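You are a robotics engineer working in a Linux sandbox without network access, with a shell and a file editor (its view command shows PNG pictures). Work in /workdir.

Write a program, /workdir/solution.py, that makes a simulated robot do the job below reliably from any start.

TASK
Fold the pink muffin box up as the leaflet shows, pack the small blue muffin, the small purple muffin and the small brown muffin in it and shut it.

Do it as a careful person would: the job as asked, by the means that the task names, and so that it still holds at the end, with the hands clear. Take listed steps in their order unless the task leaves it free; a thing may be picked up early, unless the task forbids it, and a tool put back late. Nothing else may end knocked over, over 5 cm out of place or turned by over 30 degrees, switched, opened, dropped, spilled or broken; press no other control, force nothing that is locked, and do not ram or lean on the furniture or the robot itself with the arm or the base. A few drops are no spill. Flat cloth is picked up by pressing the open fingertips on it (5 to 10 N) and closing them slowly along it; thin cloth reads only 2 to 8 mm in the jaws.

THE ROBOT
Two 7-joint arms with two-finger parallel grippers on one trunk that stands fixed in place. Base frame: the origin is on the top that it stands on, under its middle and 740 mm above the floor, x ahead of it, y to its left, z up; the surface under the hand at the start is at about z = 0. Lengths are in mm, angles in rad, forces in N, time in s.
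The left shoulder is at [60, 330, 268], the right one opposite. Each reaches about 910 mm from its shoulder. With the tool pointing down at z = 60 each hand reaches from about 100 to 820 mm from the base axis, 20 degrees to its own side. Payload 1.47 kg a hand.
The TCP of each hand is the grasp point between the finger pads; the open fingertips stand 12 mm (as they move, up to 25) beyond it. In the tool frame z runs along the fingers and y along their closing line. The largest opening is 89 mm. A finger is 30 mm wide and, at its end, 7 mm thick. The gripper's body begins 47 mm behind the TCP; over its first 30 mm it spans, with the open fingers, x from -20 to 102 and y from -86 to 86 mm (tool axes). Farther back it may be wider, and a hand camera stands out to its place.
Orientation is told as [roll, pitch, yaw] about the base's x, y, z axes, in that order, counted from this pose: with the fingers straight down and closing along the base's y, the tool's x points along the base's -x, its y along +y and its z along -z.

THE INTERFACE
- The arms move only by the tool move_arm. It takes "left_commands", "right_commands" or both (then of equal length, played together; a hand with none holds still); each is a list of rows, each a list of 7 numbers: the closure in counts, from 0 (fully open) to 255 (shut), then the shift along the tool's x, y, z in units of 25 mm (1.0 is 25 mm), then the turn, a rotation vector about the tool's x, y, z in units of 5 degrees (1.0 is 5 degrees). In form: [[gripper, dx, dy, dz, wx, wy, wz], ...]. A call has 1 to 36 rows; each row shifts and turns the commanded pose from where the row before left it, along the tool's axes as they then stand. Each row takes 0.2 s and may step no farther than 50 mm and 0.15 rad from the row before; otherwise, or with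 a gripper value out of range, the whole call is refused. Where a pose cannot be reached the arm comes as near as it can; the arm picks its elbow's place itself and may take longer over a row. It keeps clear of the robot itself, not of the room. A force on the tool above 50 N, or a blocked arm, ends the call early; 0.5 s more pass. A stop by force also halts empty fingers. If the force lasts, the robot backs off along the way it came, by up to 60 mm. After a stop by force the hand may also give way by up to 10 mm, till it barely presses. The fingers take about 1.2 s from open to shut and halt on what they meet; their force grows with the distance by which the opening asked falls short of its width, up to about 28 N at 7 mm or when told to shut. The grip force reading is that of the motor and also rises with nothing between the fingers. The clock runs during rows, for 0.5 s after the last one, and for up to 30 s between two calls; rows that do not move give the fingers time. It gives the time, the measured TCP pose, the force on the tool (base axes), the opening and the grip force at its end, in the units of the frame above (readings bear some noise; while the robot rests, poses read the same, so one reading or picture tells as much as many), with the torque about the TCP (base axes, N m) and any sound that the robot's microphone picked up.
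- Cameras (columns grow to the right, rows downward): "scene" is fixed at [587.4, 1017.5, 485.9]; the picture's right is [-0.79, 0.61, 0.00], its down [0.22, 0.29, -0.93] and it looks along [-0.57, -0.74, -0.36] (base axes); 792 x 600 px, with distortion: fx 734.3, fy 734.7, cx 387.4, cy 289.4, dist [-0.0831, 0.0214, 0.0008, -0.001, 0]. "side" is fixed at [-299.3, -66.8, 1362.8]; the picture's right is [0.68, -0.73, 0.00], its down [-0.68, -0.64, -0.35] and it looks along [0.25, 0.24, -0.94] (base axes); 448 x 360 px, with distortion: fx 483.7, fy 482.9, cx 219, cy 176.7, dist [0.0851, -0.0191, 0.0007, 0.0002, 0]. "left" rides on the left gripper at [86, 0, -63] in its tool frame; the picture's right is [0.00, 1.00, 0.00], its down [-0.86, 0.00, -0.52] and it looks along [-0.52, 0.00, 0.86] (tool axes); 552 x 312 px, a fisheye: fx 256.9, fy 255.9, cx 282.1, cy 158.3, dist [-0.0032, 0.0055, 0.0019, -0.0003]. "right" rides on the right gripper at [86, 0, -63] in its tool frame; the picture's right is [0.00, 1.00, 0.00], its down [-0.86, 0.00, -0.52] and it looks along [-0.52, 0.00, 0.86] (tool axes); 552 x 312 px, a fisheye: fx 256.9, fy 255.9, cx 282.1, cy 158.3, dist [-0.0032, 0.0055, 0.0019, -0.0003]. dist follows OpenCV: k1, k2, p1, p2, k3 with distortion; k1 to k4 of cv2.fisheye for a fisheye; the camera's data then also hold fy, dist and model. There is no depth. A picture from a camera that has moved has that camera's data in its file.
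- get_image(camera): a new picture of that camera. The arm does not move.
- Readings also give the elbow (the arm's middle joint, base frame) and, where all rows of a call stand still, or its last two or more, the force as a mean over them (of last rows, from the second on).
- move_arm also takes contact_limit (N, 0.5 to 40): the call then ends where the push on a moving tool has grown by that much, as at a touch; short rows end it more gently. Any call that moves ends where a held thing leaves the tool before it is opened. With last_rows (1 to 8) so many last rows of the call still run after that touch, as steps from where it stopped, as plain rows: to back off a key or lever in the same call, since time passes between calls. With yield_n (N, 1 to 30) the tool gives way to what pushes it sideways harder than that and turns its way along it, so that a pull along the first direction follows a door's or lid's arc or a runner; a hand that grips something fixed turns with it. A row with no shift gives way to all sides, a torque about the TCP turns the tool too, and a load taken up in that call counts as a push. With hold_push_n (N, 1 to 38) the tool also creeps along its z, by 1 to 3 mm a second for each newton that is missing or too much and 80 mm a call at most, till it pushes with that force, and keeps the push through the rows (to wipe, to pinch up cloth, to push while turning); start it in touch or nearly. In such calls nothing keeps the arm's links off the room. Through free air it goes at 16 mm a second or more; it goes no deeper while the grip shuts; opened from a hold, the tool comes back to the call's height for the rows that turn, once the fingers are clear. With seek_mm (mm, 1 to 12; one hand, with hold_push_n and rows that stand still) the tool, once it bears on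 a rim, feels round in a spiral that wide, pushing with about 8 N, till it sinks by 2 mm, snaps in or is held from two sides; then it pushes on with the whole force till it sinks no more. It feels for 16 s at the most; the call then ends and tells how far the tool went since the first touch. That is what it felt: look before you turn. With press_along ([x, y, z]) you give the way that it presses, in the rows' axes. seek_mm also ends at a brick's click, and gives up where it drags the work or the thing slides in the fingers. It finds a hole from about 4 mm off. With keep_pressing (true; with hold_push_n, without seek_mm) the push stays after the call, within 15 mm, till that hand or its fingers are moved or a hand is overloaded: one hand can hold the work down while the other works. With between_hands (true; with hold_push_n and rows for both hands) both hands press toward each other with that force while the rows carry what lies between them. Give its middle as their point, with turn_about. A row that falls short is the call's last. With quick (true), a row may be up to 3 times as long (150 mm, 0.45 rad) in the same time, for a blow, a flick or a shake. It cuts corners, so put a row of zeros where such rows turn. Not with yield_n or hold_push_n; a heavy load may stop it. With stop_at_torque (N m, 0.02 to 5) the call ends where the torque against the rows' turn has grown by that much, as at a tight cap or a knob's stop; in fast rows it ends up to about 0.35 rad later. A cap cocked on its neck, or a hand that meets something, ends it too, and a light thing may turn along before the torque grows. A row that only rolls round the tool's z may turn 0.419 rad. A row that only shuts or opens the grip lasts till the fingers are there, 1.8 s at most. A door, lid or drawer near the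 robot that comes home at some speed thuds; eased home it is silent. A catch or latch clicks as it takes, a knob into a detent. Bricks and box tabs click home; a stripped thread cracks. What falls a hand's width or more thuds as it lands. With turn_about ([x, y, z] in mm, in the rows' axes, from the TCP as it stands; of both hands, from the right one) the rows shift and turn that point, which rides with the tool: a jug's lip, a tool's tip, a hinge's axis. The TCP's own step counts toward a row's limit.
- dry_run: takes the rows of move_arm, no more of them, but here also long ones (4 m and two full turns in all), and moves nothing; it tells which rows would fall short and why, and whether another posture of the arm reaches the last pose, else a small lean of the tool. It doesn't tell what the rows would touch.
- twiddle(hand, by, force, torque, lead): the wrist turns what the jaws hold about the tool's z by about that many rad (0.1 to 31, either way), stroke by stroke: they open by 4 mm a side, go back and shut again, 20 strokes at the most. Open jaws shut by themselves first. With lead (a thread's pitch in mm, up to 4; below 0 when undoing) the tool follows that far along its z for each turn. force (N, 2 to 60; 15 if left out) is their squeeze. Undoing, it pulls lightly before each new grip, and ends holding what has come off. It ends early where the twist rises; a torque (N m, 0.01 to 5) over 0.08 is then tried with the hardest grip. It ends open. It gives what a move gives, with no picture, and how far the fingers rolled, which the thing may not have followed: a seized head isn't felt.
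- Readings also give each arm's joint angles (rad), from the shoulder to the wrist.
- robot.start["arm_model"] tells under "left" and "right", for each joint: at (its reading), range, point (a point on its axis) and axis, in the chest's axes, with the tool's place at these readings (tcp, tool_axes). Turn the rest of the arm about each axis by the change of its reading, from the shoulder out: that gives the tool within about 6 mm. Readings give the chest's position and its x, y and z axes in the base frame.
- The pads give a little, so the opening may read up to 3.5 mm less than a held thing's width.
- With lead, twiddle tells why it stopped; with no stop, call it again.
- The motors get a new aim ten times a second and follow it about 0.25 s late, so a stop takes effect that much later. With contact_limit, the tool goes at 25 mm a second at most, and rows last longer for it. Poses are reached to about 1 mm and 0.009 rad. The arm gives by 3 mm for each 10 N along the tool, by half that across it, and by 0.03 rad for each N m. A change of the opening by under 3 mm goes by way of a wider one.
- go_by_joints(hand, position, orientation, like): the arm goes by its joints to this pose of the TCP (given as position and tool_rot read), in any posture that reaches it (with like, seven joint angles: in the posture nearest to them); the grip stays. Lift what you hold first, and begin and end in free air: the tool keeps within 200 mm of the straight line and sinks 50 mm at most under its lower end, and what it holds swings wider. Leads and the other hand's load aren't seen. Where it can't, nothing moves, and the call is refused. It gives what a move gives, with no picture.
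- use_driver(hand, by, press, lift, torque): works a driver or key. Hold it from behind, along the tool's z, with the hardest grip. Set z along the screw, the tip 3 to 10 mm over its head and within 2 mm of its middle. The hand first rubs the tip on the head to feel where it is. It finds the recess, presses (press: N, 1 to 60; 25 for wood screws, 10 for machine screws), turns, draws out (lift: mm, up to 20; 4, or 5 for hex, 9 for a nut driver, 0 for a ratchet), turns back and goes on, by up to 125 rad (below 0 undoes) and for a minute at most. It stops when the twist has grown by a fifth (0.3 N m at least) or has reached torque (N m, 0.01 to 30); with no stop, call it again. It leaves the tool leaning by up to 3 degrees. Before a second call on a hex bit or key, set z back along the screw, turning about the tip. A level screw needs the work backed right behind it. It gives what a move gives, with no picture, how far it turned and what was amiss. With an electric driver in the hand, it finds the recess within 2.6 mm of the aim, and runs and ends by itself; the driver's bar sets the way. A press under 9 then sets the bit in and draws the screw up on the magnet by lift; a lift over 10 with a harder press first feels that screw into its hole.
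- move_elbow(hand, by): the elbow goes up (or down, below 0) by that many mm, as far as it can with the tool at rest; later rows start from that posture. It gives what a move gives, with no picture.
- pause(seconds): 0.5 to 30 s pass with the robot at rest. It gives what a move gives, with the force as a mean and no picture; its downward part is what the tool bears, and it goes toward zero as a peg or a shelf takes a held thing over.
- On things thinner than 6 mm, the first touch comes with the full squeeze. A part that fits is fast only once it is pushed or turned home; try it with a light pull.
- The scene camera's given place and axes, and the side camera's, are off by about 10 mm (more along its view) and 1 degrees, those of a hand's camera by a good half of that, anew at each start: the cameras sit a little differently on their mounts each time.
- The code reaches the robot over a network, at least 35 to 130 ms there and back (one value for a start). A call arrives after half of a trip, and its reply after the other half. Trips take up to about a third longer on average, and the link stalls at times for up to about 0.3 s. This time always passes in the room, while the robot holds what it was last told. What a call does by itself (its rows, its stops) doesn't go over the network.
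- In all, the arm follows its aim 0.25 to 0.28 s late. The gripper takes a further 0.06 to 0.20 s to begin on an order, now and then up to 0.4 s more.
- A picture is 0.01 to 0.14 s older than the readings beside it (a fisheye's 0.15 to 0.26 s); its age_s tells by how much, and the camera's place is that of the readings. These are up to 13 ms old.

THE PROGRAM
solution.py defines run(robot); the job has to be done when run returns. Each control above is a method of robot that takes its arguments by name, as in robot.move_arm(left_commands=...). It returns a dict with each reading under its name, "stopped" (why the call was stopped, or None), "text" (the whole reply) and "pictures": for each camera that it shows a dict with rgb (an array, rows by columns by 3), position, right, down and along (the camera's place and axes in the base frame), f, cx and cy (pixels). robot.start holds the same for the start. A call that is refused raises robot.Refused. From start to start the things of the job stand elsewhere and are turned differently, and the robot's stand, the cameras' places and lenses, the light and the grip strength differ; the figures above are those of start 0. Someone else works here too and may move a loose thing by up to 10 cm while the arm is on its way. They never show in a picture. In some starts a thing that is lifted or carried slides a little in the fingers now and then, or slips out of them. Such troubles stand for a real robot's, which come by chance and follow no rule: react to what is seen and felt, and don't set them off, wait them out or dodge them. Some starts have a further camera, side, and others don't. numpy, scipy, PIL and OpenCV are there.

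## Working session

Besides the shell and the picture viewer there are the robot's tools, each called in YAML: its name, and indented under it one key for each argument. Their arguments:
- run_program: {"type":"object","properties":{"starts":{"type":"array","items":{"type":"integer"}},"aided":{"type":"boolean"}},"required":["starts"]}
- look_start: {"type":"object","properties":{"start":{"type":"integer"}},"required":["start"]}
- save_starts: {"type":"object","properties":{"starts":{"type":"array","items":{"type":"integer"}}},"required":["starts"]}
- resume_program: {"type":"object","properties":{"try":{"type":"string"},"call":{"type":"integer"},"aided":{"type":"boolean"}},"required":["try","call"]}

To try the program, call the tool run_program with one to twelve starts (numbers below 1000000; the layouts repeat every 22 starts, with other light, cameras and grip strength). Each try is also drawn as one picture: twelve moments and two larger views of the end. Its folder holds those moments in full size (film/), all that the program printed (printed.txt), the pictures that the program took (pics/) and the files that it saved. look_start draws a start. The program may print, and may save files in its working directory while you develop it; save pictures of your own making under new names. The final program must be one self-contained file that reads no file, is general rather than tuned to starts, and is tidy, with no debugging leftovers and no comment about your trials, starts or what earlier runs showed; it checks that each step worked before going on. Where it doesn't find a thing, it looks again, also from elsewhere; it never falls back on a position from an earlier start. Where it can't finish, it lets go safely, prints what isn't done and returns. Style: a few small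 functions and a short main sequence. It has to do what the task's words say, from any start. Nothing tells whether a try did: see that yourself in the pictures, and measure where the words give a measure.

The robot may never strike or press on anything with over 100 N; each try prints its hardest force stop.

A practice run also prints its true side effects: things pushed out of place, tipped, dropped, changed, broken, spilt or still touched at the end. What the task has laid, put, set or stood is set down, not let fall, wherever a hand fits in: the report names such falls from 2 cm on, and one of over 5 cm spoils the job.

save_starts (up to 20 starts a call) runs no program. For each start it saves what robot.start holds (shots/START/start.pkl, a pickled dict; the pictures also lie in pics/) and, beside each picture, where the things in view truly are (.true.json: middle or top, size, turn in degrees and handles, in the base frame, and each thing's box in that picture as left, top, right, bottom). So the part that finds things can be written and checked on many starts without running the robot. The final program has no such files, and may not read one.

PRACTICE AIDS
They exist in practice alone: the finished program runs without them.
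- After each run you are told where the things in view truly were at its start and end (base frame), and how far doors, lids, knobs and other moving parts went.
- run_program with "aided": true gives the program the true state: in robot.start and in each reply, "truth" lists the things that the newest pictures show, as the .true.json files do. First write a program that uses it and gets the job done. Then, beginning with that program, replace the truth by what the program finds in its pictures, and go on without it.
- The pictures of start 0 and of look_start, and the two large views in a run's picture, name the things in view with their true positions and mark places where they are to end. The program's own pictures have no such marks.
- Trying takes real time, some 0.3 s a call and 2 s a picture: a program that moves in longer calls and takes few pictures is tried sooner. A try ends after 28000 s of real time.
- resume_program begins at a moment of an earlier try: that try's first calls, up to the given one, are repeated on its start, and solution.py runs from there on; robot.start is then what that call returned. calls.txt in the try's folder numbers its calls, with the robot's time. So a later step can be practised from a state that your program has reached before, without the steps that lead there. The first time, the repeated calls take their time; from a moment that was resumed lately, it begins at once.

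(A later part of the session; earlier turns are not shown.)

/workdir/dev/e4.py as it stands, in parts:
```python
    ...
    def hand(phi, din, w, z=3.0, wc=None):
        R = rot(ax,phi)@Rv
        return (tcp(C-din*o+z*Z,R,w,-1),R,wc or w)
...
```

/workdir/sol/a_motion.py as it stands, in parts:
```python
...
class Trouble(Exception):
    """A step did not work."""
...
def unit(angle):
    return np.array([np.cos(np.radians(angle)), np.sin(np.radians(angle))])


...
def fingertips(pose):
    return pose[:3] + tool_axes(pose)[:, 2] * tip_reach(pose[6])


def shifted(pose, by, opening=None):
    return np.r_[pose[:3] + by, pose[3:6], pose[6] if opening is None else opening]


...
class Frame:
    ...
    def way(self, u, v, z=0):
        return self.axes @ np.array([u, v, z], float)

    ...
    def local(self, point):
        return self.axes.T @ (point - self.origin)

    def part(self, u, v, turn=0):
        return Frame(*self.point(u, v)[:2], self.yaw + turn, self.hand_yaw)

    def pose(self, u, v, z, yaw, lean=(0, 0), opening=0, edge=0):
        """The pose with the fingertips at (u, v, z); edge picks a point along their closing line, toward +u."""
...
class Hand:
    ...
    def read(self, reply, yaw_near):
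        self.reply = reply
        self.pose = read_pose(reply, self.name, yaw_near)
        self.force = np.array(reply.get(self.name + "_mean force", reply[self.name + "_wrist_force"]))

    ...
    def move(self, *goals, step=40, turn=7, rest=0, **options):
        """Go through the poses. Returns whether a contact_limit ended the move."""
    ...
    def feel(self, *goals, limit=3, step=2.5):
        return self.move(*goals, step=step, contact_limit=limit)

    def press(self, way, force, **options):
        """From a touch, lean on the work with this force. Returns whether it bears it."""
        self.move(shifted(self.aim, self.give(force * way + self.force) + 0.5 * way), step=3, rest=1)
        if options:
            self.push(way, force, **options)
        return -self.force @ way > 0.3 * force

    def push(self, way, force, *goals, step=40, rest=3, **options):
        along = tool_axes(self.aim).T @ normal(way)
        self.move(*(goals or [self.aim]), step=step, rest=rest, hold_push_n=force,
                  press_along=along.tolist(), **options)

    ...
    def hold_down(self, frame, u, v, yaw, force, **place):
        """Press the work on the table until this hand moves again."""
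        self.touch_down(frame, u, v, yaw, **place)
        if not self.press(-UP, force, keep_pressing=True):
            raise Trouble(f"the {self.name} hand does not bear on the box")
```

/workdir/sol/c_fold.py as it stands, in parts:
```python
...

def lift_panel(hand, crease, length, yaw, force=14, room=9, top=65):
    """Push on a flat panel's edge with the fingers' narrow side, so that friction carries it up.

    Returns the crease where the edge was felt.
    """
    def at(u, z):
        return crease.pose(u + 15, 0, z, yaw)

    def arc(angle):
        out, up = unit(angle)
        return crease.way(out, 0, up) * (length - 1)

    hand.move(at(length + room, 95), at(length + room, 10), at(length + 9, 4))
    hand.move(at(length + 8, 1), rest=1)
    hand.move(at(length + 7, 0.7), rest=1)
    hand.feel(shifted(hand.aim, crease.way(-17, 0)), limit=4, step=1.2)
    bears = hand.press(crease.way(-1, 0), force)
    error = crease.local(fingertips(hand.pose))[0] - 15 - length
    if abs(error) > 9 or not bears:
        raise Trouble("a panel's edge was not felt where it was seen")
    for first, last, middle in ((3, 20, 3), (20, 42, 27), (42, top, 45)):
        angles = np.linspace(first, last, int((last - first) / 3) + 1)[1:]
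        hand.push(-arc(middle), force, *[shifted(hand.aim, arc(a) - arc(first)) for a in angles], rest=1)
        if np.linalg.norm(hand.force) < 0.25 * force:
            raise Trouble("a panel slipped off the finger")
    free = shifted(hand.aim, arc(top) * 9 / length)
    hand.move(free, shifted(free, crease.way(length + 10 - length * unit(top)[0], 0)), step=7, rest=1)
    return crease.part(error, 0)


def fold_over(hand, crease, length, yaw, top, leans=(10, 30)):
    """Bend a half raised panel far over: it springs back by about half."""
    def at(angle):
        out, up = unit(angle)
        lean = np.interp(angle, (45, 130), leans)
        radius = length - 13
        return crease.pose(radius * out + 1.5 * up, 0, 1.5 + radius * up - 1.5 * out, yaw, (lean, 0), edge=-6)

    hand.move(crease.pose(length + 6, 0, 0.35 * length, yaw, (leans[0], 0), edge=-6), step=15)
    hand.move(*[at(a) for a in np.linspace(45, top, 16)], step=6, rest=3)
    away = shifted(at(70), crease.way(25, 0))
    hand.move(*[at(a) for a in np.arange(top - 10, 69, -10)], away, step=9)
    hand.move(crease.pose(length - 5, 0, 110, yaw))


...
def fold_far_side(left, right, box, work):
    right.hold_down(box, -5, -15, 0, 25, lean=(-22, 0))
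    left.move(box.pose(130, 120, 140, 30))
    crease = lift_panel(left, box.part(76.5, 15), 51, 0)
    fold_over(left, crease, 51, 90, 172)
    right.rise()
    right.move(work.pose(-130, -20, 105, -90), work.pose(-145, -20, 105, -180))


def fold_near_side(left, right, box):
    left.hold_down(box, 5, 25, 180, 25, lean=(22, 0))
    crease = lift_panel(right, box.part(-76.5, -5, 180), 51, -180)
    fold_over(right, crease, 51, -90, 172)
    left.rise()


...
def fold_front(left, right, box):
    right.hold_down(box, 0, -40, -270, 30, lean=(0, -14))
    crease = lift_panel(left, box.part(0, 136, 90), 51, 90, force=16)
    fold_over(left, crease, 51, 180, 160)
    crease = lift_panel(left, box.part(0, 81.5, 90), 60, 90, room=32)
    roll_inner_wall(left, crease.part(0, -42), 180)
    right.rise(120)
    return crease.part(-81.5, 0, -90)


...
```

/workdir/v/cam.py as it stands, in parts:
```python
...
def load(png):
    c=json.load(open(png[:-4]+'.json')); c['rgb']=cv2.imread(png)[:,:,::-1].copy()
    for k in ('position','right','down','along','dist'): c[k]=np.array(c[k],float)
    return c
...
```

```bash
cd /workdir; python3 - <<'E'
s=open('sol/c_fold.py').read()
s=s.replace("right.hold_down(box, -5, -15, 0, 25, lean=(-22, 0))","right.hold_down(box, -5, -28, 0, 25, lean=(-22, 0))")
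s=s.replace("box.part(76.5, 15), 51, 0)","box.part(76.5, 22), 51, 0)")
s=s.replace("left.hold_down(box, 5, 25, 180, 25, lean=(22, 0))","left.hold_down(box, 5, 45, 180, 25, lean=(22, 0))")
open('sol/c_fold.py','w').write(s)
E
dev/mk f1; python3 dev/fake.py 335 -10
```

```text
time 226
  WARN right {'wall': -2} >> #51 fold_ear R[ 212.5 -100.6 11.9] w2 |
  WARN right {'wall': -8} >> #104 lock_tabs R[280.1 68.2 65.9] w2 |
  GAP 17 [351.   17.7 220.    0. ] [349.2   0.6 222.1   0. ] row 3 >> #112 rise L[377. 68.7 100. ] w30 |
```

run_program:
  starts: [0,3]
  aided: true

```text
start 0: the program ran to its end; ended at 143 s after 74 calls; force stops 0; side effects: muffin box is still touched; picture: runs/046_start0/film.png
truly, at the start (base frame, mm): pink muffin box middle [194.0, 155.0, 2.0], turned 176.0 degrees; small blue muffin middle [206.0, 473.0, 21.0], turned -111.0 degrees; pink muffin box inside top [194.0, 153.0, 3.0], turned 176.0 degrees; small purple muffin middle [121.0, 497.0, 21.0], turned -41.0 degrees; small brown muffin middle [42.0, 537.0, 21.0], turned 29.0 degrees; box leaflet middle [417.0, 121.0, 133.0], turned -92.0 degrees; pink muffin box left back ear middle [289.0, 41.0, 2.0], turned to 0.0 degrees (shut 90.0, open 0.0); pink muffin box left side middle [296.0, 148.0, 2.0], turned to -0.0 degrees (shut 90.0, open 0.0); pink muffin box left lid wing middle [271.0, -64.0, 2.0], turned to 0.0 degrees (shut 90.0, open 0.0); pink muffin box back wall middle [187.0, 48.0, 2.0], turned to -0.0 degrees (shut 90.0, open 0.0); pink muffin box left front ear middle [303.0, 255.0, 2.0], turned to -0.0 degrees (shut 90.0, open 0.0); pink muffin box lid middle [180.0, -54.0, 2.0], turned to 0.0 degrees (shut 90.0, open 0.0); folded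 blue t-shirt middle [292.0, 871.0, 31.0], turned -89.0 degrees; long platter middle [123.0, 501.0, 6.0], turned 69.0 degrees; folded navy t-shirt middle [295.0, 875.0, 10.0], turned -91.0 degrees; pink muffin box front wall middle [202.0, 262.0, 2.0], turned to -0.0 degrees (shut 90.0, open 0.0)
truly, at the end (base frame, mm): pink muffin box middle [341.0, -9.0, 2.0], turned -179.0 degrees; small blue muffin middle [206.0, 473.0, 21.0], turned -111.0 degrees; pink muffin box inside top [341.0, -11.0, 3.0], turned -179.0 degrees; small purple muffin middle [121.0, 497.0, 21.0], turned -41.0 degrees; small brown muffin middle [42.0, 537.0, 21.0], turned 29.0 degrees; pink muffin box right side middle [241.0, -11.0, 11.0], turned to 22.3 degrees (shut 90.0, open 0.0); pink muffin box front wall middle [339.0, 98.0, 2.0], turned to 0.1 degrees (shut 90.0, open 0.0); pink muffin box left side middle [424.0, -7.0, 26.0], turned to 76.2 degrees (shut 90.0, open 0.0); pink muffin box left front ear middle [426.0, 100.0, 25.0], turned to -9.8 degrees (shut 90.0, open 0.0); pink muffin box wall top middle [338.0, 127.0, 2.0], turned to -0.0 degrees (shut 90.0, open 0.0); pink muffin box right back ear middle [243.0, -118.0, 11.0], turned to 0.2 degrees (shut 90.0, open 0.0); pink muffin box inner wall middle [337.0, 156.0, 2.0], turned to -0.0 degrees (shut 90.0, open 0.0); pink muffin box right front ear middle [239.0, 96.0, 11.0], turned to 0.0 degrees (shut 90.0, open 0.0); pink muffin box back wall middle [343.0, -116.0, 2.0], turned to 0.0 degrees (shut 90.0, open 0.0); pink muffin box left back ear middle [430.0, -114.0, 25.0], turned to -9.8 degrees (shut 90.0, open 0.0); pink muffin box right lid wing middle [254.0, -224.0, 2.0], turned to 0.0 degrees (shut 90.0, open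 0.0)
truly, parts that move: pink muffin box left back ear turns from 90 (shut) to 0 (open) degrees: 0 at the start, -24.6 to 0.1 on the way, -9.8 at the end; pink muffin box left side turns from 90 (shut) to 0 (open) degrees: -0 at the start, -0 to 145.9 on the way, 76.2 at the end; pink muffin box left lid wing turns from 90 (shut) to 0 (open) degrees: 0 at the start, 0 to 0.1 on the way, 0.1 at the end; pink muffin box back wall turns from 90 (shut) to 0 (open) degrees: -0 at the start, -0 to 0.2 on the way, 0 at the end; pink muffin box left front ear turns from 90 (shut) to 0 (open) degrees: -0 at the start, -24.6 to -0 on the way, -9.8 at the end; pink muffin box lid turns from 90 (shut) to 0 (open) degrees: 0 at the start, -0.2 to 0 on the way, -0 at the end; pink muffin box front wall turns from 90 (shut) to 0 (open) degrees: -0 at the start, -0 to 0.1 on the way, 0.1 at the end; pink muffin box lid flap turns from 90 (shut) to 0 (open) degrees: 0 at the start, 0 to 0 on the way, 0 at the end

start 3: the program ran to its end; ended at 161 s after 88 calls; force stops 0; side effects: muffin box is still touched; picture: runs/046_start3/film.png
truly, at the start (base frame, mm): pink muffin box middle [74.0, -149.0, 2.0], turned 174.0 degrees; small blue muffin middle [98.0, 196.0, 21.0], turned 83.0 degrees; pink muffin box inside top [74.0, -151.0, 3.0], turned 174.0 degrees; small purple muffin middle [187.0, 193.0, 21.0], turned 153.0 degrees; small brown muffin middle [273.0, 174.0, 21.0], turned -137.0 degrees; box leaflet middle [336.0, -176.0, 133.0], turned -89.0 degrees; pink muffin box left front ear middle [187.0, -53.0, 2.0], turned to -0.0 degrees (shut 90.0, open 0.0); pink muffin box left side middle [176.0, -160.0, 2.0], turned to -0.0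 degrees (shut 90.0, open 0.0); pink muffin box left back ear middle [165.0, -266.0, 2.0], turned to 0.0 degrees (shut 90.0, open 0.0); long platter middle [186.0, 189.0, 6.0], turned -97.0 degrees; pink muffin box front wall middle [85.0, -42.0, 2.0], turned to -0.0 degrees (shut 90.0, open 0.0); pink muffin box wall top middle [88.0, -14.0, 2.0], turned to -0.0 degrees (shut 90.0, open 0.0); pink muffin box inner wall middle [91.0, 15.0, 2.0], turned to 0.0 degrees (shut 90.0, open 0.0); pink muffin box back wall middle [63.0, -256.0, 2.0], turned to -0.0 degrees (shut 90.0, open 0.0); pink muffin box left lid wing middle [144.0, -370.0, 2.0], turned to 0.0 degrees (shut 90.0, open 0.0)
truly, at the end (base frame, mm): pink muffin box middle [342.0, -135.0, 2.0], turned -178.0 degrees; small blue muffin middle [98.0, 196.0, 21.0], turned 83.0 degrees; pink muffin box inside top [343.0, -137.0, 3.0], turned -178.0 degrees; small purple muffin middle [187.0, 193.0, 21.0], turned 153.0 degrees; small brown muffin middle [273.0, 174.0, 21.0], turned -137.0 degrees; pink muffin box right side middle [241.0, -138.0, 9.0], turned to 16.7 degrees (shut 90.0, open 0.0); pink muffin box front wall middle [339.0, -28.0, 2.0], turned to 0.1 degrees (shut 90.0, open 0.0); pink muffin box left side middle [425.0, -132.0, 26.0], turned to 75.7 degrees (shut 90.0, open 0.0); pink muffin box left front ear middle [425.0, -25.0, 25.0], turned to -7.2 degrees (shut 90.0, open 0.0); pink muffin box wall top middle [338.0, 1.0, 2.0], turned to 0.0 degrees (shut 90.0, open 0.0); pink muffin box right front ear middle [238.0, -31.0, 9.0], turned to 0.1 degrees (shut 90.0, open 0.0); pink muffin box right back ear middle [245.0, -245.0, 9.0], turned to 0.3 degrees (shut 90.0, open 0.0); pink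 muffin box inner wall middle [337.0, 30.0, 2.0], turned to 0.0 degrees (shut 90.0, open 0.0); pink muffin box back wall middle [346.0, -242.0, 2.0], turned to 0.0 degrees (shut 90.0, open 0.0); pink muffin box left back ear middle [432.0, -239.0, 25.0], turned to -7.1 degrees (shut 90.0, open 0.0); pink muffin box right lid wing middle [258.0, -350.0, 2.0], turned to 0.0 degrees (shut 90.0, open 0.0)
truly, parts that move: pink muffin box left front ear turns from 90 (shut) to 0 (open) degrees: -0 at the start, -20 to 0.1 on the way, -7.2 at the end; pink muffin box left side turns from 90 (shut) to 0 (open) degrees: -0 at the start, -0 to 144.1 on the way, 75.7 at the end; pink muffin box left back ear turns from 90 (shut) to 0 (open) degrees: 0 at the start, -19.9 to 0.2 on the way, -7.1 at the end; pink muffin box front wall turns from 90 (shut) to 0 (open) degrees: -0 at the start, -0 to 0.2 on the way, 0.1 at the end; pink muffin box wall top turns from 90 (shut) to 0 (open) degrees: -0 at the start, -0 to -0 on the way, 0 at the end; pink muffin box inner wall turns from 90 (shut) to 0 (open) degrees: 0 at the start, 0 to 0 on the way, 0 at the end; pink muffin box back wall turns from 90 (shut) to 0 (open) degrees: -0 at the start, -0 to 0.2 on the way, 0 at the end; pink muffin box left lid wing turns from 90 (shut) to 0 (open) degrees: 0 at the start, 0 to 0 on the way, 0 at the end
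```

```bash
cd /workdir; for s in 0 3; do sed -n '/ park /,$p' runs/046_start$s/log.txt | cut -c1-150 | tail -n 130; done
```

```text
#34 park L[329.3 331.4 198.8] w0 |
#35 touch_down R[326.3 -31.4 12.5] w0 |
#36 touch_down R[326.9 -30.9 8.5] w0 row 5: TOUCH |
#37 hold_down R[326. -31.1 8. ] w0 F[ 4 1 12] | B(334,-3 y-7.0)
#38 hold_down R[325.9 -31.1 7.8] w0 F[ 2 -2 25] |
#39 fold_far_side L[478.6 101.8 140.6] w0 |
#40 lift_panel L[489. 1.5 3.6] w0 | leaf(601,119 y-90)
#41 lift_panel L[487.6 1.1 0.7] w0 |
#42 lift_panel L[486.5 0.3 0.1] w0 |
#43 lift_panel L[478. 0.7 1.2] w0 F[ 1 0 -1] row 12: TOUCH |
#44 lift_panel L[477.2 1.7 1. ] w0 F[ 8 -1 0] | B(333,-2 y-7.0)
#45 lift_panel L[471.5 4.5 14.9] w0 F[13 1 0] | B(330,-1 y-6.0) LS15
#46 lift_panel L[461.1 6. 33.8] w0 F[13 1 5] | B(329,-1 y-6.0) LS39
  GAP 19 [332.2   7.1 134.6   0. ] [315.2  15.4 132.3   0. ] row 6
#47 lift_panel L[443.1 7.7 47.4] w0 F[ 9 5 11] | LS65
#48 lift_panel L[478.1 0.4 48.6] w0 | LS30
#49 fold_over L[473.4 1.8 14.8] w0 |
#50 fold_over L[386. 11.1 17.1] w0 F[ 5 2 23] | B(330,-1 y-6.0) LBE-24 LFE-24 LS146
#51 fold_over L[456. 5.1 34.5] w0 | LBE-10 LFE-10 LS76
#52 fold_over L[456. 5.2 108.3] w0 |
#53 rise R[320.9 -35.4 91. ] w0 | B(329,-2 y-6.0)
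#54 fold_far_side R[190.4 -29.5 104.1] w0 |
#55 see pic side |
#56 carry L[404.8 -10.6 23.5] w60 |
#57 carry L[403.9 -10.9 22. ] w3 | B(328,-1 y-6.0) LS90
#58 carry L[410.9 -10.7 22.2] w3 F[-1 1 5] | B(334,-9 y0.0)
#59 carry L[410.7 -10.4 25.7] w60 | LS76
#60 rise L[410. -10.6 98. ] w60 |
#61 see pic side |
#62 touch_down L[339.5 37.2 10.4] w0 |
#63 touch_down L[340. 37. 8.4] w0 row 5: TOUCH |
#64 hold_down L[339.9 37.1 7.9] w0 F[ 3 -3 9] |
#65 hold_down L[339.6 37.1 7.7] w0 F[-2 2 23] |
#66 lift_panel R[181.4 -11.5 3.8] w0 |
#67 lift_panel R[183.5 -13.2 0.8] w0 |
#68 lift_panel R[184.7 -14.3 0.7] w0 |
#69 lift_panel R[191.3 -15.4 0.5] w0 row 9: TOUCH |
#70 lift_panel R[192.2 -15.6 0.6] w0 F[-8 -1 0] | B(335,-9 y0.0)
#71 lift_panel R[197.7 -16.8 13.3] w0 F[-12 -2 -1] | B(338,-9 y1.0) RS14
#72 lift_panel R[208.2 -17.2 30.5] w0 F[-15 -6 5] | B(341,-9 y1.0) RS35
#73 lift_panel R[232.2 -13.5 43.1] w0 | RS22
TROUBLE a panel slipped off the finger
#74 run pic scene |
#48 park L[327.2 329.1 203. ] w0 |
#49 touch_down R[ 307.2 -168.3 12.1] w0 |
#50 touch_down R[ 307.9 -169. 8.4] w0 row 5: TOUCH | B(321,-143 y-14.0)
#51 hold_down R[ 307.8 -169.1 8.1] w0 F[ 4 2 12] |
#52 hold_down R[ 307.8 -169.1 8. ] w0 F[ 0 -1 23] |
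#53 fold_far_side L[475. -58.3 141.5] w0 |
#54 lift_panel L[ 472.1 -158.3 4.1] w0 |
#55 lift_panel L[ 471. -158.4 1.7] w0 |
#56 lift_panel L[ 470.2 -157.6 0.8] w0 |
#57 lift_panel L[ 463.9 -156.2 1.4] w0 F[ 1 -1 -1] row 9: TOUCH |
#58 lift_panel L[ 463.7 -156.3 0.2] w0 F[ 9 -3 1] | B(320,-143 y-14.0)
#59 lift_panel L[ 459.9 -152.7 13.7] w0 F[12 -1 -2] | B(318,-142 y-13.0) LS15
#60 lift_panel L[ 449.8 -150.1 33.2] w0 F[13 0 5] | LS40
#61 lift_panel L[ 432.6 -146.5 46.9] w0 F[10 4 11] | LS65
#62 lift_panel L[ 464.6 -157.8 45.9] w0 | LS30
#63 fold_over L[ 459.4 -156.1 17.1] w0 |
#64 fold_over L[ 375.4 -135.5 18.4] w0 F[ 5 2 19] | LBE-20 LFE-20 LS144
#65 fold_over L[ 442.8 -151. 35.2] w0 | LBE-7 LFE-7 LS76
#66 fold_over L[ 444.5 -150.1 108.9] w0 |
#67 rise R[ 302.5 -172.6 92. ] w0 | B(317,-142 y-13.0)
#68 fold_far_side R[ 191.1 -154.7 105. ] w0 |
#69 see pic side |
#70 carry L[ 391.2 -159.8 22.1] w60 |
#71 carry L[ 392.1 -159.2 22.8] w3 | B(317,-141 y-13.0) LS90
#72 carry L[ 411.4 -135.5 22.7] w3 F[-1 0 4] | B(335,-135 y0.0)
#73 carry L[ 410.9 -135.1 25.2] w60 | B(334,-135 y0.0) LS76
#74 rise L[ 411.1 -135.4 99.7] w60 |
#75 see pic side |
#76 touch_down L[338.5 -89.5 11.1] w0 |
#77 touch_down L[338.8 -90.2 8.5] w0 row 5: TOUCH |
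#78 hold_down L[338.7 -90. 8. ] w0 F[ 2 -3 9] |
#79 hold_down L[338.9 -90.1 7.8] w0 F[-3 2 24] |
#80 lift_panel R[ 182.7 -140.1 4.7] w0 | B(335,-135 y0.0)
#81 lift_panel R[ 184.2 -140. 0.8] w0 |
#82 lift_panel R[ 184.9 -139.4 1. ] w0 |
#83 lift_panel R[ 192.5 -139.8 0.1] w0 row 10: TOUCH |
#84 lift_panel R[ 193.5 -140.4 0.8] w0 F[-8 -2 0] | B(336,-135 y1.0)
#85 lift_panel R[ 198.6 -141.8 13.6] w0 F[-10 -2 -2] | B(339,-135 y1.0) RS14
#86 lift_panel R[ 209.9 -141.5 30.7] w0 F[-13 -2 4] | B(342,-135 y2.0) RS34
  GAP 19 [ 355.7 -134.2  132.3    0. ] [ 337.6 -140.1  132.1    0. ] row 6
#87 lift_panel R[ 238.1 -138. 37.8] w0 | B(343,-135 y2.0) RS17
TROUBLE a panel slipped off the finger
#88 run pic scene | B(342,-135 y2.0)
```

```bash
cd /workdir; python3 - <<'E'
s=open('sol/c_fold.py').read()
a=s.index('def lift_panel'); b=s.index('def fold_over')
new='''def lift_panel(hand, crease, length, yaw, room=9):
    """Push on a flat panel's edge with the fingers' narrow side, so that friction carries it up.

    The first pass only gives the edge some height, the second has a safer hold on it.
    Returns the crease where it was felt.
    """
    def at(u, z):
        return crease.pose(u + 15, 0, z, yaw)

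    def arc(angle):
        out, up = unit(angle)
        return crease.way(out, 0, up) * (length - 1)

    def swing(first, last, force, slope):
        touched = hand.feel(shifted(hand.aim, crease.way(-20, 0)), limit=3.5, step=1.2)
        if not touched or not hand.press(crease.way(-1, 0), force):
            raise Trouble("a panel's edge was not felt where it was seen")
        error = crease.local(fingertips(hand.pose))[0] - 15 - length * unit(first)[0]
        angles = np.linspace(first, last, int((last - first) / 3) + 1)[1:]
        hand.push(-arc(slope), force, *[shifted(hand.aim, arc(a) - arc(first)) for a in angles], rest=1)
        return crease.part(error, 0)

    def retreat():
        return at(length + 8, fingertips(hand.pose)[2] + 3)

    hand.move(at(length + room, 95), at(length + room, 10), at(length + 9, 4))
    hand.move(at(length + 8, 1), rest=1)
    hand.move(at(length + 7, 0.7), rest=1)
    crease = swing(1, 42, 14, 12)
    hand.move(retreat(), at(length + 8, 12), at(length + 4, 3), step=10, rest=1)
    crease = swing(15, 50, 8, 0)
    hand.move(at(0.25 * length, 0.72 * length), step=4, rest=1)
    hand.move(retreat(), step=8)
    return crease


'''
s=s[:a]+new+s[b:]
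s=s.replace("51, 90, force=16)","51, 90)")
open('sol/c_fold.py','w').write(s)
E
dev/mk f1; python3 dev/fake.py 335 -10
```

```text
time 241
  GAP 13 [329.9  11.4 129.5   0. ] [317.7   8.  127.3   0. ] row 6 >> #20 lift_panel L[439.9 11.4 37.8] w2 |
  GAP 19 [337.5  -2.5 130.    0. ] [335.3 -20.  123.7   0. ] row 0 >> #21 lift_panel L[485.5 11.9 40.8] w2 |
  GAP 19 [329.1  17.  109.8   0. ] [319.2   0.3 108.3   0. ] row 16 >> #43 swing R[196.2 -13.7 4.3] w2 row 1: T
  GAP 10 [352.3 -11.  127.3   0. ] [343.1 -14.2 129.1   0. ] row 6 >> #45 lift_panel R[233.1 -14.2 37.4] w2 |
  GAP 17 [352.3 -11.  127.3   0. ] [335.3 -14.4 129.6   0. ] row 0 >> #46 lift_panel R[186.5 -14.9 40.3] w2 |
  WARN right {'wall': -2} >> #55 fold_ear R[ 212.5 -100.6 11.8] w2 |
  WARN right {'wall': -9} >> #112 lock_tabs R[280.1 66.1 65.9] w2 |
  GAP 17 [351.   15.6 220.    0. ] [349.2  -1.5 222.1   0. ] row 3 >> #120 rise L[377. 66.6 100. ] w30 |
```

```bash
cd /workdir; python3 - <<'E'
s=open('sol/c_fold.py').read()
s=s.replace("hand.move(at(0.25 * length, 0.72 * length), step=4, rest=1)","hand.move(crease.pose(0.25 * length + 15, 0, 0.7 * length, yaw, (10, 0)), step=4, rest=1)")
open('sol/c_fold.py','w').write(s)
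E
dev/mk f1; python3 dev/fake.py 335 -10
```

```text
time 240
  GAP 19 [329.1  17.  109.8   0. ] [319.2   0.3 108.3   0. ] row 16 >> #43 swing R[196.2 -13.7 4.3] w2 row 1: T
  WARN right {'wall': -2} >> #55 fold_ear R[ 212.5 -100.6 11.8] w2 |
  WARN right {'wall': -9} >> #112 lock_tabs R[280.1 66.1 65.9] w2 |
  GAP 17 [351.   15.6 220.    0. ] [349.2  -1.5 222.1   0. ] row 3 >> #120 rise L[377. 66.6 100. ] w30 |
```

run_program:
  starts: [0,3]
  aided: true

```text
start 0: the program ran to its end; ended at 298 s after 138 calls; force stops 0; side effects: muffin box is still touched; muffin box inner is still touched; picture: runs/047_start0/film.png
truly, at the start (base frame, mm): pink muffin box middle [194.0, 155.0, 2.0], turned 176.0 degrees; small blue muffin middle [206.0, 473.0, 21.0], turned -111.0 degrees; pink muffin box inside top [194.0, 153.0, 3.0], turned 176.0 degrees; small purple muffin middle [121.0, 497.0, 21.0], turned -41.0 degrees; small brown muffin middle [42.0, 537.0, 21.0], turned 29.0 degrees; box leaflet middle [417.0, 121.0, 133.0], turned -92.0 degrees; pink muffin box left back ear middle [289.0, 41.0, 2.0], turned to 0.0 degrees (shut 90.0, open 0.0); pink muffin box left side middle [296.0, 148.0, 2.0], turned to -0.0 degrees (shut 90.0, open 0.0); pink muffin box left lid wing middle [271.0, -64.0, 2.0], turned to 0.0 degrees (shut 90.0, open 0.0); pink muffin box back wall middle [187.0, 48.0, 2.0], turned to -0.0 degrees (shut 90.0, open 0.0); pink muffin box left front ear middle [303.0, 255.0, 2.0], turned to -0.0 degrees (shut 90.0, open 0.0); pink muffin box lid middle [180.0, -54.0, 2.0], turned to 0.0 degrees (shut 90.0, open 0.0); folded blue t-shirt middle [292.0, 871.0, 31.0], turned -89.0 degrees; long platter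 middle [123.0, 501.0, 6.0], turned 69.0 degrees; folded navy t-shirt middle [295.0, 875.0, 10.0], turned -91.0 degrees; pink muffin box front wall middle [202.0, 262.0, 2.0], turned to -0.0 degrees (shut 90.0, open 0.0)
truly, at the end (base frame, mm): pink muffin box middle [340.0, -8.0, 1.0], turned -178.0 degrees; small blue muffin middle [206.0, 473.0, 21.0], turned -111.0 degrees; pink muffin box inside top [340.0, -9.0, 3.0], turned -178.0 degrees; small purple muffin middle [121.0, 497.0, 21.0], turned -41.0 degrees; small brown muffin middle [42.0, 537.0, 21.0], turned 29.0 degrees; pink muffin box inner wall middle [335.0, 157.0, 3.0], turned to 2.4 degrees (shut 90.0, open 0.0); pink muffin box wall top middle [336.0, 128.0, 2.0], turned to 0.1 degrees (shut 90.0, open 0.0); pink muffin box right back ear middle [291.0, -86.0, 30.0], turned to 93.6 degrees (shut 90.0, open 0.0); pink muffin box front wall middle [337.0, 100.0, 2.0], turned to -0.1 degrees (shut 90.0, open 0.0); pink muffin box left back ear middle [397.0, -84.0, 32.0], turned to 90.8 degrees (shut 90.0, open 0.0); pink muffin box back wall middle [344.0, -115.0, 2.0], turned to 0.4 degrees (shut 90.0, open 0.0); pink muffin box right side middle [261.0, -10.0, 27.0], turned to 82.8 degrees (shut 90.0, open 0.0); pink muffin box right front ear middle [287.0, 69.0, 31.0], turned to 90.6 degrees (shut 90.0, open 0.0); pink muffin box left side middle [422.0, -5.0, 27.0], turned to 78.1 degrees (shut 90.0, open 0.0); pink muffin box left front ear middle [391.0, 71.0, 33.0], turned to 91.2 degrees (shut 90.0, open 0.0); pink muffin box lid middle [347.0, -217.0, 2.0], turned to -0.4 degrees (shut 90.0, open 0.0)
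truly, parts that move: pink muffin box left back ear turns from 90 (shut) to 0 (open) degrees: 0 at the start, -31 to 170.1 on the way, 90.8 at the end; pink muffin box left side turns from 90 (shut) to 0 (open) degrees: -0 at the start, -0 to 148.2 on the way, 78.1 at the end; pink muffin box left lid wing turns from 90 (shut) to 0 (open) degrees: 0 at the start, 0 to 0.2 on the way, 0.2 at the end; pink muffin box back wall turns from 90 (shut) to 0 (open) degrees: -0 at the start, -0.2 to 0.4 on the way, 0.4 at the end; pink muffin box left front ear turns from 90 (shut) to 0 (open) degrees: -0 at the start, -31 to 169.1 on the way, 91.2 at the end; pink muffin box lid turns from 90 (shut) to 0 (open) degrees: 0 at the start, -0.4 to 0.1 on the way, -0.4 at the end; pink muffin box front wall turns from 90 (shut) to 0 (open) degrees: -0 at the start, -0.1 to 11.7 on the way, -0.1 at the end; pink muffin box lid flap turns from 90 (shut) to 0 (open) degrees: 0 at the start, 0 to 0 on the way, 0 at the end

start 3: the program ran to its end; ended at 180 s after 99 calls; force stops 0; side effects: muffin box is still touched; picture: runs/047_start3/film.png
truly, at the start (base frame, mm): pink muffin box middle [74.0, -149.0, 2.0], turned 174.0 degrees; small blue muffin middle [98.0, 196.0, 21.0], turned 83.0 degrees; pink muffin box inside top [74.0, -151.0, 3.0], turned 174.0 degrees; small purple muffin middle [187.0, 193.0, 21.0], turned 153.0 degrees; small brown muffin middle [273.0, 174.0, 21.0], turned -137.0 degrees; box leaflet middle [336.0, -176.0, 133.0], turned -89.0 degrees; pink muffin box left front ear middle [187.0, -53.0, 2.0], turned to -0.0 degrees (shut 90.0, open 0.0); pink muffin box left side middle [176.0, -160.0, 2.0], turned to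 -0.0 degrees (shut 90.0, open 0.0); pink muffin box left back ear middle [165.0, -266.0, 2.0], turned to 0.0 degrees (shut 90.0, open 0.0); long platter middle [186.0, 189.0, 6.0], turned -97.0 degrees; pink muffin box front wall middle [85.0, -42.0, 2.0], turned to -0.0 degrees (shut 90.0, open 0.0); pink muffin box wall top middle [88.0, -14.0, 2.0], turned to -0.0 degrees (shut 90.0, open 0.0); pink muffin box inner wall middle [91.0, 15.0, 2.0], turned to 0.0 degrees (shut 90.0, open 0.0); pink muffin box back wall middle [63.0, -256.0, 2.0], turned to -0.0 degrees (shut 90.0, open 0.0); pink muffin box left lid wing middle [144.0, -370.0, 2.0], turned to 0.0 degrees (shut 90.0, open 0.0)
truly, at the end (base frame, mm): pink muffin box middle [341.0, -135.0, 2.0], turned -179.0 degrees; small blue muffin middle [98.0, 196.0, 21.0], turned 83.0 degrees; pink muffin box inside top [341.0, -137.0, 3.0], turned -179.0 degrees; small purple muffin middle [187.0, 193.0, 21.0], turned 153.0 degrees; small brown muffin middle [273.0, 174.0, 21.0], turned -137.0 degrees; pink muffin box right side middle [239.0, -137.0, 2.0], turned to 0.1 degrees (shut 90.0, open 0.0); pink muffin box front wall middle [339.0, -28.0, 2.0], turned to 0.2 degrees (shut 90.0, open 0.0); pink muffin box left side middle [423.0, -134.0, 26.0], turned to 76.8 degrees (shut 90.0, open 0.0); pink muffin box wall top middle [338.0, 1.0, 2.0], turned to -0.0 degrees (shut 90.0, open 0.0); pink muffin box left front ear middle [426.0, -27.0, 25.0], turned to -10.1 degrees (shut 90.0, open 0.0); pink muffin box right back ear middle [241.0, -244.0, 2.0], turned to 0.2 degrees (shut 90.0, open 0.0); pink muffin box right front ear middle [237.0, -30.0, 2.0], turned to 0.1 degrees (shut 90.0, open 0.0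); pink muffin box inner wall middle [338.0, 29.0, 2.0], turned to -0.0 degrees (shut 90.0, open 0.0); pink muffin box back wall middle [343.0, -243.0, 2.0], turned to 0.0 degrees (shut 90.0, open 0.0); pink muffin box left back ear middle [430.0, -240.0, 25.0], turned to -10.0 degrees (shut 90.0, open 0.0); pink muffin box right lid wing middle [253.0, -350.0, 2.0], turned to 0.0 degrees (shut 90.0, open 0.0)
truly, parts that move: pink muffin box left front ear turns from 90 (shut) to 0 (open) degrees: -0 at the start, -25.4 to 0.1 on the way, -10.1 at the end; pink muffin box left side turns from 90 (shut) to 0 (open) degrees: -0 at the start, -0 to 146.2 on the way, 76.8 at the end; pink muffin box left back ear turns from 90 (shut) to 0 (open) degrees: 0 at the start, -25.4 to 0.2 on the way, -10 at the end; pink muffin box front wall turns from 90 (shut) to 0 (open) degrees: -0 at the start, -0 to 0.2 on the way, 0.2 at the end; pink muffin box wall top turns from 90 (shut) to 0 (open) degrees: -0 at the start, -0 to -0 on the way, -0 at the end; pink muffin box inner wall turns from 90 (shut) to 0 (open) degrees: 0 at the start, 0 to 0 on the way, -0 at the end; pink muffin box back wall turns from 90 (shut) to 0 (open) degrees: -0 at the start, -0 to 0.1 on the way, 0 at the end; pink muffin box left lid wing turns from 90 (shut) to 0 (open) degrees: 0 at the start, 0 to 0 on the way, 0 at the end
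```

```bash
cd /workdir; for s in 0 3; do sed -n '/ park /,$p' runs/047_start$s/log.txt | cut -c1-150 | grep -v -e touch_down -e hold_down -e rise -e see | tail -n 130; done
```

```text
#31 park L[328.3 330.8 200.4] w0 |
#36 fold_far_side L[475.7 98.6 142.3] w0 F[ 2 -1 1] |
#37 lift_panel L[486.4 1.3 2.2] w0 |
#38 lift_panel L[484. 0.4 0.9] w0 |
#39 lift_panel L[484.2 0.6 0.9] w0 |
#40 swing L[476.3 1.5 1.2] w0 row 9: TOUCH |
#41 swing L[476.1 1.4 1. ] w0 F[7 0 2] |
#42 swing L[460. 6.5 34.7] w0 F[12 3 4] | B(329,1 y-7.0) LS41
#43 lift_panel L[477.4 -0.1 0.4] w0 | LS15
#44 swing L[470.5 1. 1.9] w0 F[2 0 0] row 10: TOUCH | LS16
#45 swing L[470.3 1.1 2.3] w0 F[ 5 -1 2] | LS17
  GAP 20 [342.9   5.4 118.7   0. ] [333.4 -11.4 114.5   0. ] row 10
#46 swing L[454.5 3.2 27.4] w0 F[ 5 -1 0] | LS51
#47 lift_panel L[433.6 6.8 35.2] w0 F[ 4 -1 -1] | LS75
#48 lift_panel L[479.6 0.5 37.6] w0 | LS36
#49 fold_over L[468.8 2.3 16.1] w0 |
#50 fold_over L[382. 12. 18.2] w0 F[ 4 4 26] | LBE-30 LFE-30 LS148
#51 fold_over L[452.6 3.6 34.7] w0 | LBE-15 LFE-15 LS78
#52 fold_over L[451.5 4.3 112.3] w0 |
#54 fold_far_side R[190.3 -29. 103.2] w0 |
#56 carry L[405.6 -10.5 23.2] w60 |
#57 carry L[404.9 -11.2 22.9] w3 | LS90
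#58 carry L[411.7 -9. 23. ] w3 F[-1 0 3] | B(335,-7 y0.0)
#59 carry L[411.1 -9.2 25.2] w60 | LS78
#66 lift_panel R[182.4 -10.6 2.7] w0 |
#67 lift_panel R[183.8 -11.5 0.3] w0 | LBE-14
#68 lift_panel R[186.4 -11.6 1.3] w0 |
#69 swing R[192.2 -11.8 0.6] w0 row 8: TOUCH |
#70 swing R[193.2 -12.4 0.7] w0 F[-8 0 0] | B(335,-6 y0.0)
#71 swing R[209.8 -14.5 32.4] w0 F[-12 -5 5] | B(341,-6 y2.0) RS38
#72 lift_panel R[190.4 -10.1 3.5] w0 | RS13
#73 swing R[199.8 -10.5 3.1] w0 row 10: TOUCH | LFE-14
#74 swing R[199.8 -10.4 2.9] w0 F[-3 -1 0] |
#75 swing R[212.7 -10.3 27.8] w0 F[-4 0 -2] | B(341,-7 y2.0) RS45
#76 lift_panel R[235.4 -11.3 35.8] w0 F[-4 0 -2] | RS73
#77 lift_panel R[190.7 -11.9 39.6] w0 | RS34
#78 fold_over R[201.4 -12. 16.2] w0 |
#79 fold_over R[295.7 -11.1 13.3] w0 F[-11 -11 32] | B(342,-6 y2.0) LS77 RBE-75 RFE-75 RS160
#80 fold_over R[218.7 -12.1 35.7] w0 | RBE-36 RFE-36 RS82
#81 fold_over R[217.4 -12.4 110.5] w0 |
#88 fold_ear R[ 220.1 -100.2 12.7] w0 |
#89 fold_ear R[267.6 -53.1 11.9] w11 | RBE171 RS88
#90 fold_ear R[290. -49.3 11.3] w76 | RBE94 RS82
#91 fold_ear R[291.1 -49.4 97.8] w76 |
#92 fold_ear R[464.3 -91.9 13.3] w0 |
#93 fold_ear R[412.6 -48.8 10.4] w11 | B(339,-6 y2.0) LBE170 LS89
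#94 fold_ear R[390.5 -44.8 12.1] w76 | LBE91 LS78
#95 fold_ear R[390.5 -46.2 99.6] w76 |
#97 fold_ears R[ 365.3 -155.5 101.5] w0 |
#102 fold_ear L[459.1 88.6 11. ] w0 |
#103 fold_ear L[409. 43.8 11.3] w12 | LFE169 LS89
#104 fold_ear L[386.9 39. 12.4] w76 | LFE91 LS78
#105 fold_ear L[386.9 39.2 95.5] w76 |
#106 fold_ear L[213.2 81.3 13.1] w0 |
#107 fold_ear L[265.1 38.6 12.7] w12 F[-2 2 0] | B(339,-6 y2.0) RFE169 RS89
#108 fold_ear L[287.7 35.3 13.7] w76 | RFE91 RS83
#109 fold_ear L[288.2 35.9 100.2] w76 |
#110 fold_ears L[330.9 194.1 110.8] w0 |
#117 lift_panel L[330. 204.5 5.1] w0 |
#118 lift_panel L[330.1 203.9 1.2] w0 |
#119 lift_panel L[330.6 202.2 0.7] w0 |
#120 swing L[330.8 197.2 0.4] w0 row 8: TOUCH |
#121 swing L[331.7 196.8 1.2] w0 F[-1 10 0] |
#122 swing L[332.3 182.8 35.1] w0 F[-4 10 5] | B(340,-8 y2.0) IW25 WT17
#123 lift_panel L[330.2 200. 3.1] w0 | IW7 WT2
#124 swing L[330.8 194.9 1.9] w0 row 7: TOUCH |
#125 swing L[331.1 194.7 2.3] w0 F[0 5 1] |
#126 swing L[331.4 184.7 28.1] w0 F[-2 6 2] | IW23 WT15
#127 lift_panel L[333.2 158.4 36. ] w0 F[1 2 1] | FW12 IW40 WT18
#128 lift_panel L[330.7 203.4 39.3] w0 | FW0 IW16 WT5
#129 fold_over L[329.8 193.1 15.8] w0 |
#130 fold_over L[335.7 100.4 12.6] w0 |
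#131 fold_over L[332. 176.3 34.2] w0 |
#132 fold_over L[331.8 175.9 109.6] w0 |
#133 lift_panel L[330.4 160.2 4.1] w0 | IW2 WT0
#134 lift_panel L[332.2 158.9 2.9] w0 F[0 0 2] | IW0
#135 lift_panel L[332.2 157.8 2.8] w0 F[0 1 4] |
#136 swing L[332.9 156.2 2.8] w0 F[-1 -2 3] row 3: TOUCH |
#137 swing L[334.4 151.3 4.2] w0 | IW2
#138 run pic scene |
#55 park L[328.2 329.8 200.1] w0 F[ 1 0 -1] |
#60 fold_far_side L[482.2 -59.4 139.6] w0 |
#61 lift_panel L[ 477.6 -159.5 4.1] w0 |
#62 lift_panel L[ 477.8 -158.5 1.3] w0 |
#63 lift_panel L[ 476.2 -158.7 0.2] w0 |
#64 swing L[ 469.4 -156.6 0.6] w0 row 9: TOUCH |
#65 swing L[ 468.9 -156.8 0.3] w0 F[ 7 -1 1] |
#66 swing L[ 452.6 -150.2 34.3] w0 F[12 -1 4] | B(322,-140 y-14.0) LS39
#67 lift_panel L[ 468.1 -158. 0.4] w0 | LS14
  GAP 19 [ 338.8 -138.5  116.6    0. ] [ 325.1 -152.   114.1    0. ] row 16
#68 swing L[ 462.5 -156.8 1.3] w0 F[ 2 -1 0] row 9: TOUCH | LS15
#69 swing L[ 462.4 -156.7 1.2] w0 F[5 0 2] |
  GAP 18 [ 336.2 -138.4  117.5    0. ] [ 325.1 -152.   114.1    0. ] row 10
#70 swing L[ 447.6 -152.8 27. ] w0 F[ 6 -1 0] | LS49
#71 lift_panel L[ 428.1 -145.7 35.4] w0 F[ 2 -1 -2] | LS74
#72 lift_panel L[ 471.5 -156.7 38. ] w0 | LS35
#73 fold_over L[ 462.4 -154.9 16.3] w0 |
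#74 fold_over L[ 376.6 -132.8 19.3] w0 F[ 5 2 21] | LBE-25 LFE-25 LS146
#75 fold_over L[ 444.7 -150.5 34.7] w0 | LBE-10 LFE-10 LS77
#76 fold_over L[ 445.8 -149. 108.7] w0 |
#78 fold_far_side R[ 190.9 -155. 104.1] w0 |
#80 carry L[ 396.8 -160.3 23.7] w59 |
#81 carry L[ 395.1 -158.1 21.7] w3 | B(321,-139 y-14.0) LS90
#82 carry L[ 411.1 -135.9 21.7] w3 F[-1 0 2] | B(335,-135 y0.0)
#83 carry L[ 411.4 -134.6 24.7] w60 | B(334,-135 y0.0) LS77
#90 lift_panel R[ 183. -139.7 4.2] w0 |
#91 lift_panel R[ 184.3 -139.7 1.3] w0 |
#92 lift_panel R[ 184.3 -139.6 0.3] w0 |
#93 swing R[ 192.4 -140.1 0.1] w0 row 9: TOUCH | B(335,-135 y0.0)
#94 swing R[ 193.4 -139.9 0.8] w0 F[-7 -3 2] | B(336,-135 y0.0)
#95 swing R[ 235. -138.2 28.9] w0 | B(341,-135 y1.0)
  GAP 19 [ 335.9 -106.6  127.9    0. ] [ 335.1 -124.4  133.5    0. ] row 0
#96 lift_panel R[ 188.9 -139.3 3. ] w0 |
#97 swing R[ 198.5 -139.7 3.2] w0 row 10: TOUCH |
#98 swing R[ 200.5 -138.7 4. ] w0 |
#99 run pic scene |
```

```bash
cd /workdir; for r in 037_start0 038_start0 041_start3 044_start0; do echo == $r; ls runs/$r; head -c 600 runs/$r/printed.txt; wc -l runs/$r/calls.txt; done; head -30 runs/038_start0/calls.txt | cut -c1-160; head -30 runs/036_start0/calls.txt | cut -c1-160
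```

```text
== 037_start0
calls.txt
film
film.png
log.txt
pics
printed.txt
rec.pkl
solution.py
21 runs/037_start0/calls.txt
== 038_start0
calls.txt
film
film.png
log.txt
pics
printed.txt
rec.pkl
solution.py
44 runs/038_start0/calls.txt
== 041_start3
calls.txt
film
film.png
log.txt
pics
printed.txt
rec.pkl
solution.py
43 runs/041_start3/calls.txt
== 044_start0
calls.txt
film
film.png
log.txt
pics
printed.txt
rec.pkl
solution.py
84 runs/044_start0/calls.txt
1 1.1 s move_arm
2 2.3 s move_arm
3 10.9 s move_arm
4 12.6 s move_arm
5 15.5 s move_arm
6 19.2 s move_arm
7 20.8 s move_arm
8 21.7 s get_image
9 21.8 s get_image
10 26.3 s move_arm
11 27.7 s move_arm
12 28.8 s move_arm
13 30.2 s move_arm
14 31.1 s move_arm
15 32.1 s move_arm
16 34.0 s move_arm
17 35.6 s move_arm
18 36.8 s move_arm
19 37.6 s move_arm
20 38.6 s move_arm
21 40.6 s move_arm
22 44.0 s move_arm
23 45.2 s move_arm
24 46.0 s move_arm
25 47.0 s move_arm
26 48.4 s move_arm
27 49.6 s move_arm
28 50.8 s move_arm
29 51.6 s move_arm
30 52.5 s move_arm
1 1.1 s move_arm
2 2.3 s move_arm
3 10.9 s move_arm
4 12.6 s move_arm
5 15.5 s move_arm
6 19.2 s move_arm
7 20.8 s move_arm
8 20.8 s get_image
9 23.1 s move_arm
10 24.5 s move_arm
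11 28.4 s move_arm
12 30.0 s move_arm
13 30.1 s get_image
14 31.7 s move_arm
15 33.1 s move_arm
16 35.2 s move_arm
17 36.8 s move_arm
18 36.9 s get_image
19 38.4 s move_arm
20 39.8 s move_arm
21 41.0 s move_arm
22 42.6 s move_arm
23 42.7 s get_image
24 44.2 s move_arm
25 46.0 s move_arm
26 48.0 s move_arm
27 50.8 s move_arm
28 52.8 s move_arm
29 54.6 s move_arm
30 57.2 s move_arm
```

```bash
cd /workdir; cat > /tmp/cmp.py <<'E'
import pickle,sys,numpy as np
def rec(r):
    f=open(f'runs/{r}/rec.pkl','rb'); o={}
    try:
        while 1: n,d=pickle.load(f); o[n]=d
    except EOFError: return o
for r,n in (('036_start0',7),('036_start0',8),('038_start0',1),('044_start0',1),('045_start0',7),('046_start0',7),('047_start0',7)):
    d=rec(r)[n]; print(r,n,d.get('clock'),d.get('right_position'),d.get('right_joint angles'),[(t['centre'],t['yaw']) for t in d.get('truth',[]) if 'leaflet' in t['name']])
E
python3 /tmp/cmp.py; for r in 045 046 047; do sed -n '9,22p' runs/${r}_start0/log.txt | cut -c1-110; echo; done
```

```text
036_start0 7 20.8 [400.1, 121.6, 124.3] [0.77, 0.429, 0.178, 1.787, -0.091, 0.932, -2.155] [([599.0, 120.0, 133.0], -90.0)]
036_start0 8 None None None [([599.0, 120.0, 133.0], -90.0)]
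038_start0 1 None None None [([599.0, 119.0, 133.0], -90.0)]
044_start0 1 None None None [([599.0, 119.0, 133.0], -90.0)]
045_start0 7 20.6 [399.3, 121.0, 125.0] [0.77, 0.426, 0.178, 1.791, -0.091, 0.932, -2.159] [([600.0, 119.0, 133.0], -90.0)]
046_start0 7 19.6 [399.9, 119.6, 124.2] [0.756, 0.422, 0.188, 1.801, -0.093, 0.923, -2.159] [([599.0, 119.0, 133.0], -90.0)]
047_start0 7 19.6 [400.3, 119.8, 124.2] [0.773, 0.424, 0.173, 1.794, -0.093, 0.929, -2.154] [([599.0, 120.0, 133.0], -90.0)]
#9 touch_down R[171.3 181.1 7.2] w70 |
#10 touch_down R[171.4 181.2 3.1] w70 row 6: TOUCH |
#11 slide_blank R[171.5 181.7 3. ] w71 F[-1 -1 3] |
#12 slide_blank R[229.4 114.6 2.8] w71 F[ 2 -1 6] row 19: TOUCH | B(236,110 y-5.0)
#13 slide_blank R[229.7 114.8 2.4] w71 F[ 1 -3 13] |
#14 slide_blank R[231.3 111.5 2.9] w70 F[ 0 -1 4] row 3: TOUCH | B(239,108 y-6.0)
#15 slide_blank R[231.5 111.7 2.9] w71 F[ 1 -2 8] |
#16 slide_blank R[256. 84.2 2.8] w70 F[ 2 -2 6] row 10: TOUCH | B(261,86 y-6.0)
#17 slide_blank R[256.1 84.7 2.6] w72 F[ 2 -4 13] |
#18 slide_blank R[263.5 75.4 2.6] w70 F[ 0 -1 4] row 5: TOUCH | B(270,77 y-7.0)
#19 slide_blank R[264. 76.2 2.9] w71 F[ 0 -3 6] | B(270,78 y-7.0)
#20 slide_blank R[283.5 51.1 2.8] w70 F[ 1 -2 5] row 8: TOUCH | B(289,57 y-7.0)
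#21 rise R[281.4 52.5 96.9] w69 |
#22 see pic side |

#9 touch_down R[171.7 180.8 7.5] w71 |
#10 touch_down R[171.4 181.4 3.1] w71 row 6: TOUCH |
#11 slide_blank R[171.5 181.4 3. ] w71 F[1 0 3] |
#12 slide_blank R[220.1 124.1 2.9] w70 F[ 1 -2 4] row 17: TOUCH | B(231,116 y-5.0)
#13 slide_blank R[219.6 124.9 2.7] w70 F[ 1 -2 5] | B(230,117 y-5.0)
#14 slide_blank R[288. 46.4 2.9] w70 F[ 2 -1 4] row 23: TOUCH | B(287,58 y-7.0)
#15 slide_blank R[288.1 46.5 2.8] w71 F[ 1 -3 11] |
#16 slide_blank R[290.8 41.2 2.8] w70 F[ 0 -1 5] row 4: TOUCH | B(291,53 y-7.0)
#17 slide_blank R[291.1 41.4 2.6] w71 F[ 0 -2 9] |
#18 slide_blank R[298.4 34.3 2.9] w70 F[1 1 2] row 4: LEFT | B(298,47 y-7.0)
#19 slide_blank R[319.6 9.7 2.8] w70 F[ 2 -1 5] row 8: TOUCH | B(316,28 y-7.0)
#20 slide_blank R[320.1 10.2 2.4] w72 F[-1 -4 13] |
#21 slide_blank R[320. 10.3 2.5] w72 F[-5 0 11] |
#22 rise R[323.5 9. 14.5] w70 F[1 0 2] row 3: LEFT | B(317,27 y-7.0)

#9 touch_down R[170.8 181.5 7.9] w70 |
#10 touch_down R[170.8 181.6 2.7] w70 row 6: TOUCH |
#11 slide_blank R[171. 181.8 2.7] w71 F[ 1 -1 4] |
#12 slide_blank R[204.7 142.8 2.7] w70 F[ 1 -1 5] row 13: TOUCH | B(220,128 y-5.0)
#13 slide_blank R[204.7 143.6 2.9] w70 F[ 1 -2 10] |
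#14 slide_blank R[214.4 132.6 3.2] w73 row 5: LEFT | B(230,117 y-5.0)
#15 slide_blank R[247.3 92.7 2.7] w70 F[2 0 3] row 13: TOUCH | B(259,87 y-6.0)
#16 slide_blank R[247.3 93. 2.4] w70 F[ 1 -2 6] | B(258,87 y-6.0)
#17 slide_blank R[289.1 43.9 2.7] w70 F[ 1 -1 6] row 15: TOUCH | B(295,49 y-7.0)
#18 slide_blank R[289.5 44.5 2.4] w72 F[ 2 -6 12] | B(295,50 y-7.0)
#19 slide_blank R[296.4 36.2 2.7] w70 F[ 1 -1 3] row 5: TOUCH | B(303,43 y-7.0)
#20 slide_blank R[296.7 36.6 2.6] w71 F[ 0 -3 9] |
#21 slide_blank R[302.6 30.4 2.8] w70 F[ 1 -2 4] row 4: LEFT | B(308,38 y-7.0)
#22 slide_blank R[314.3 15.5 2.8] w70 F[ 2 -2 4] row 7: TOUCH | B(319,26 y-7.0)
```

```bash
cd /workdir; grep -l "IW1[12][0-9]" runs/*/log.txt runs/*/printed.txt 2>/dev/null; for f in $(grep -l "IW1[12][0-9]" runs/*/log.txt | tail -3); do echo $f; grep -n "IW\|WT" $f | tail -n 22 | cut -c1-170; done
```

```text
(no output)
```

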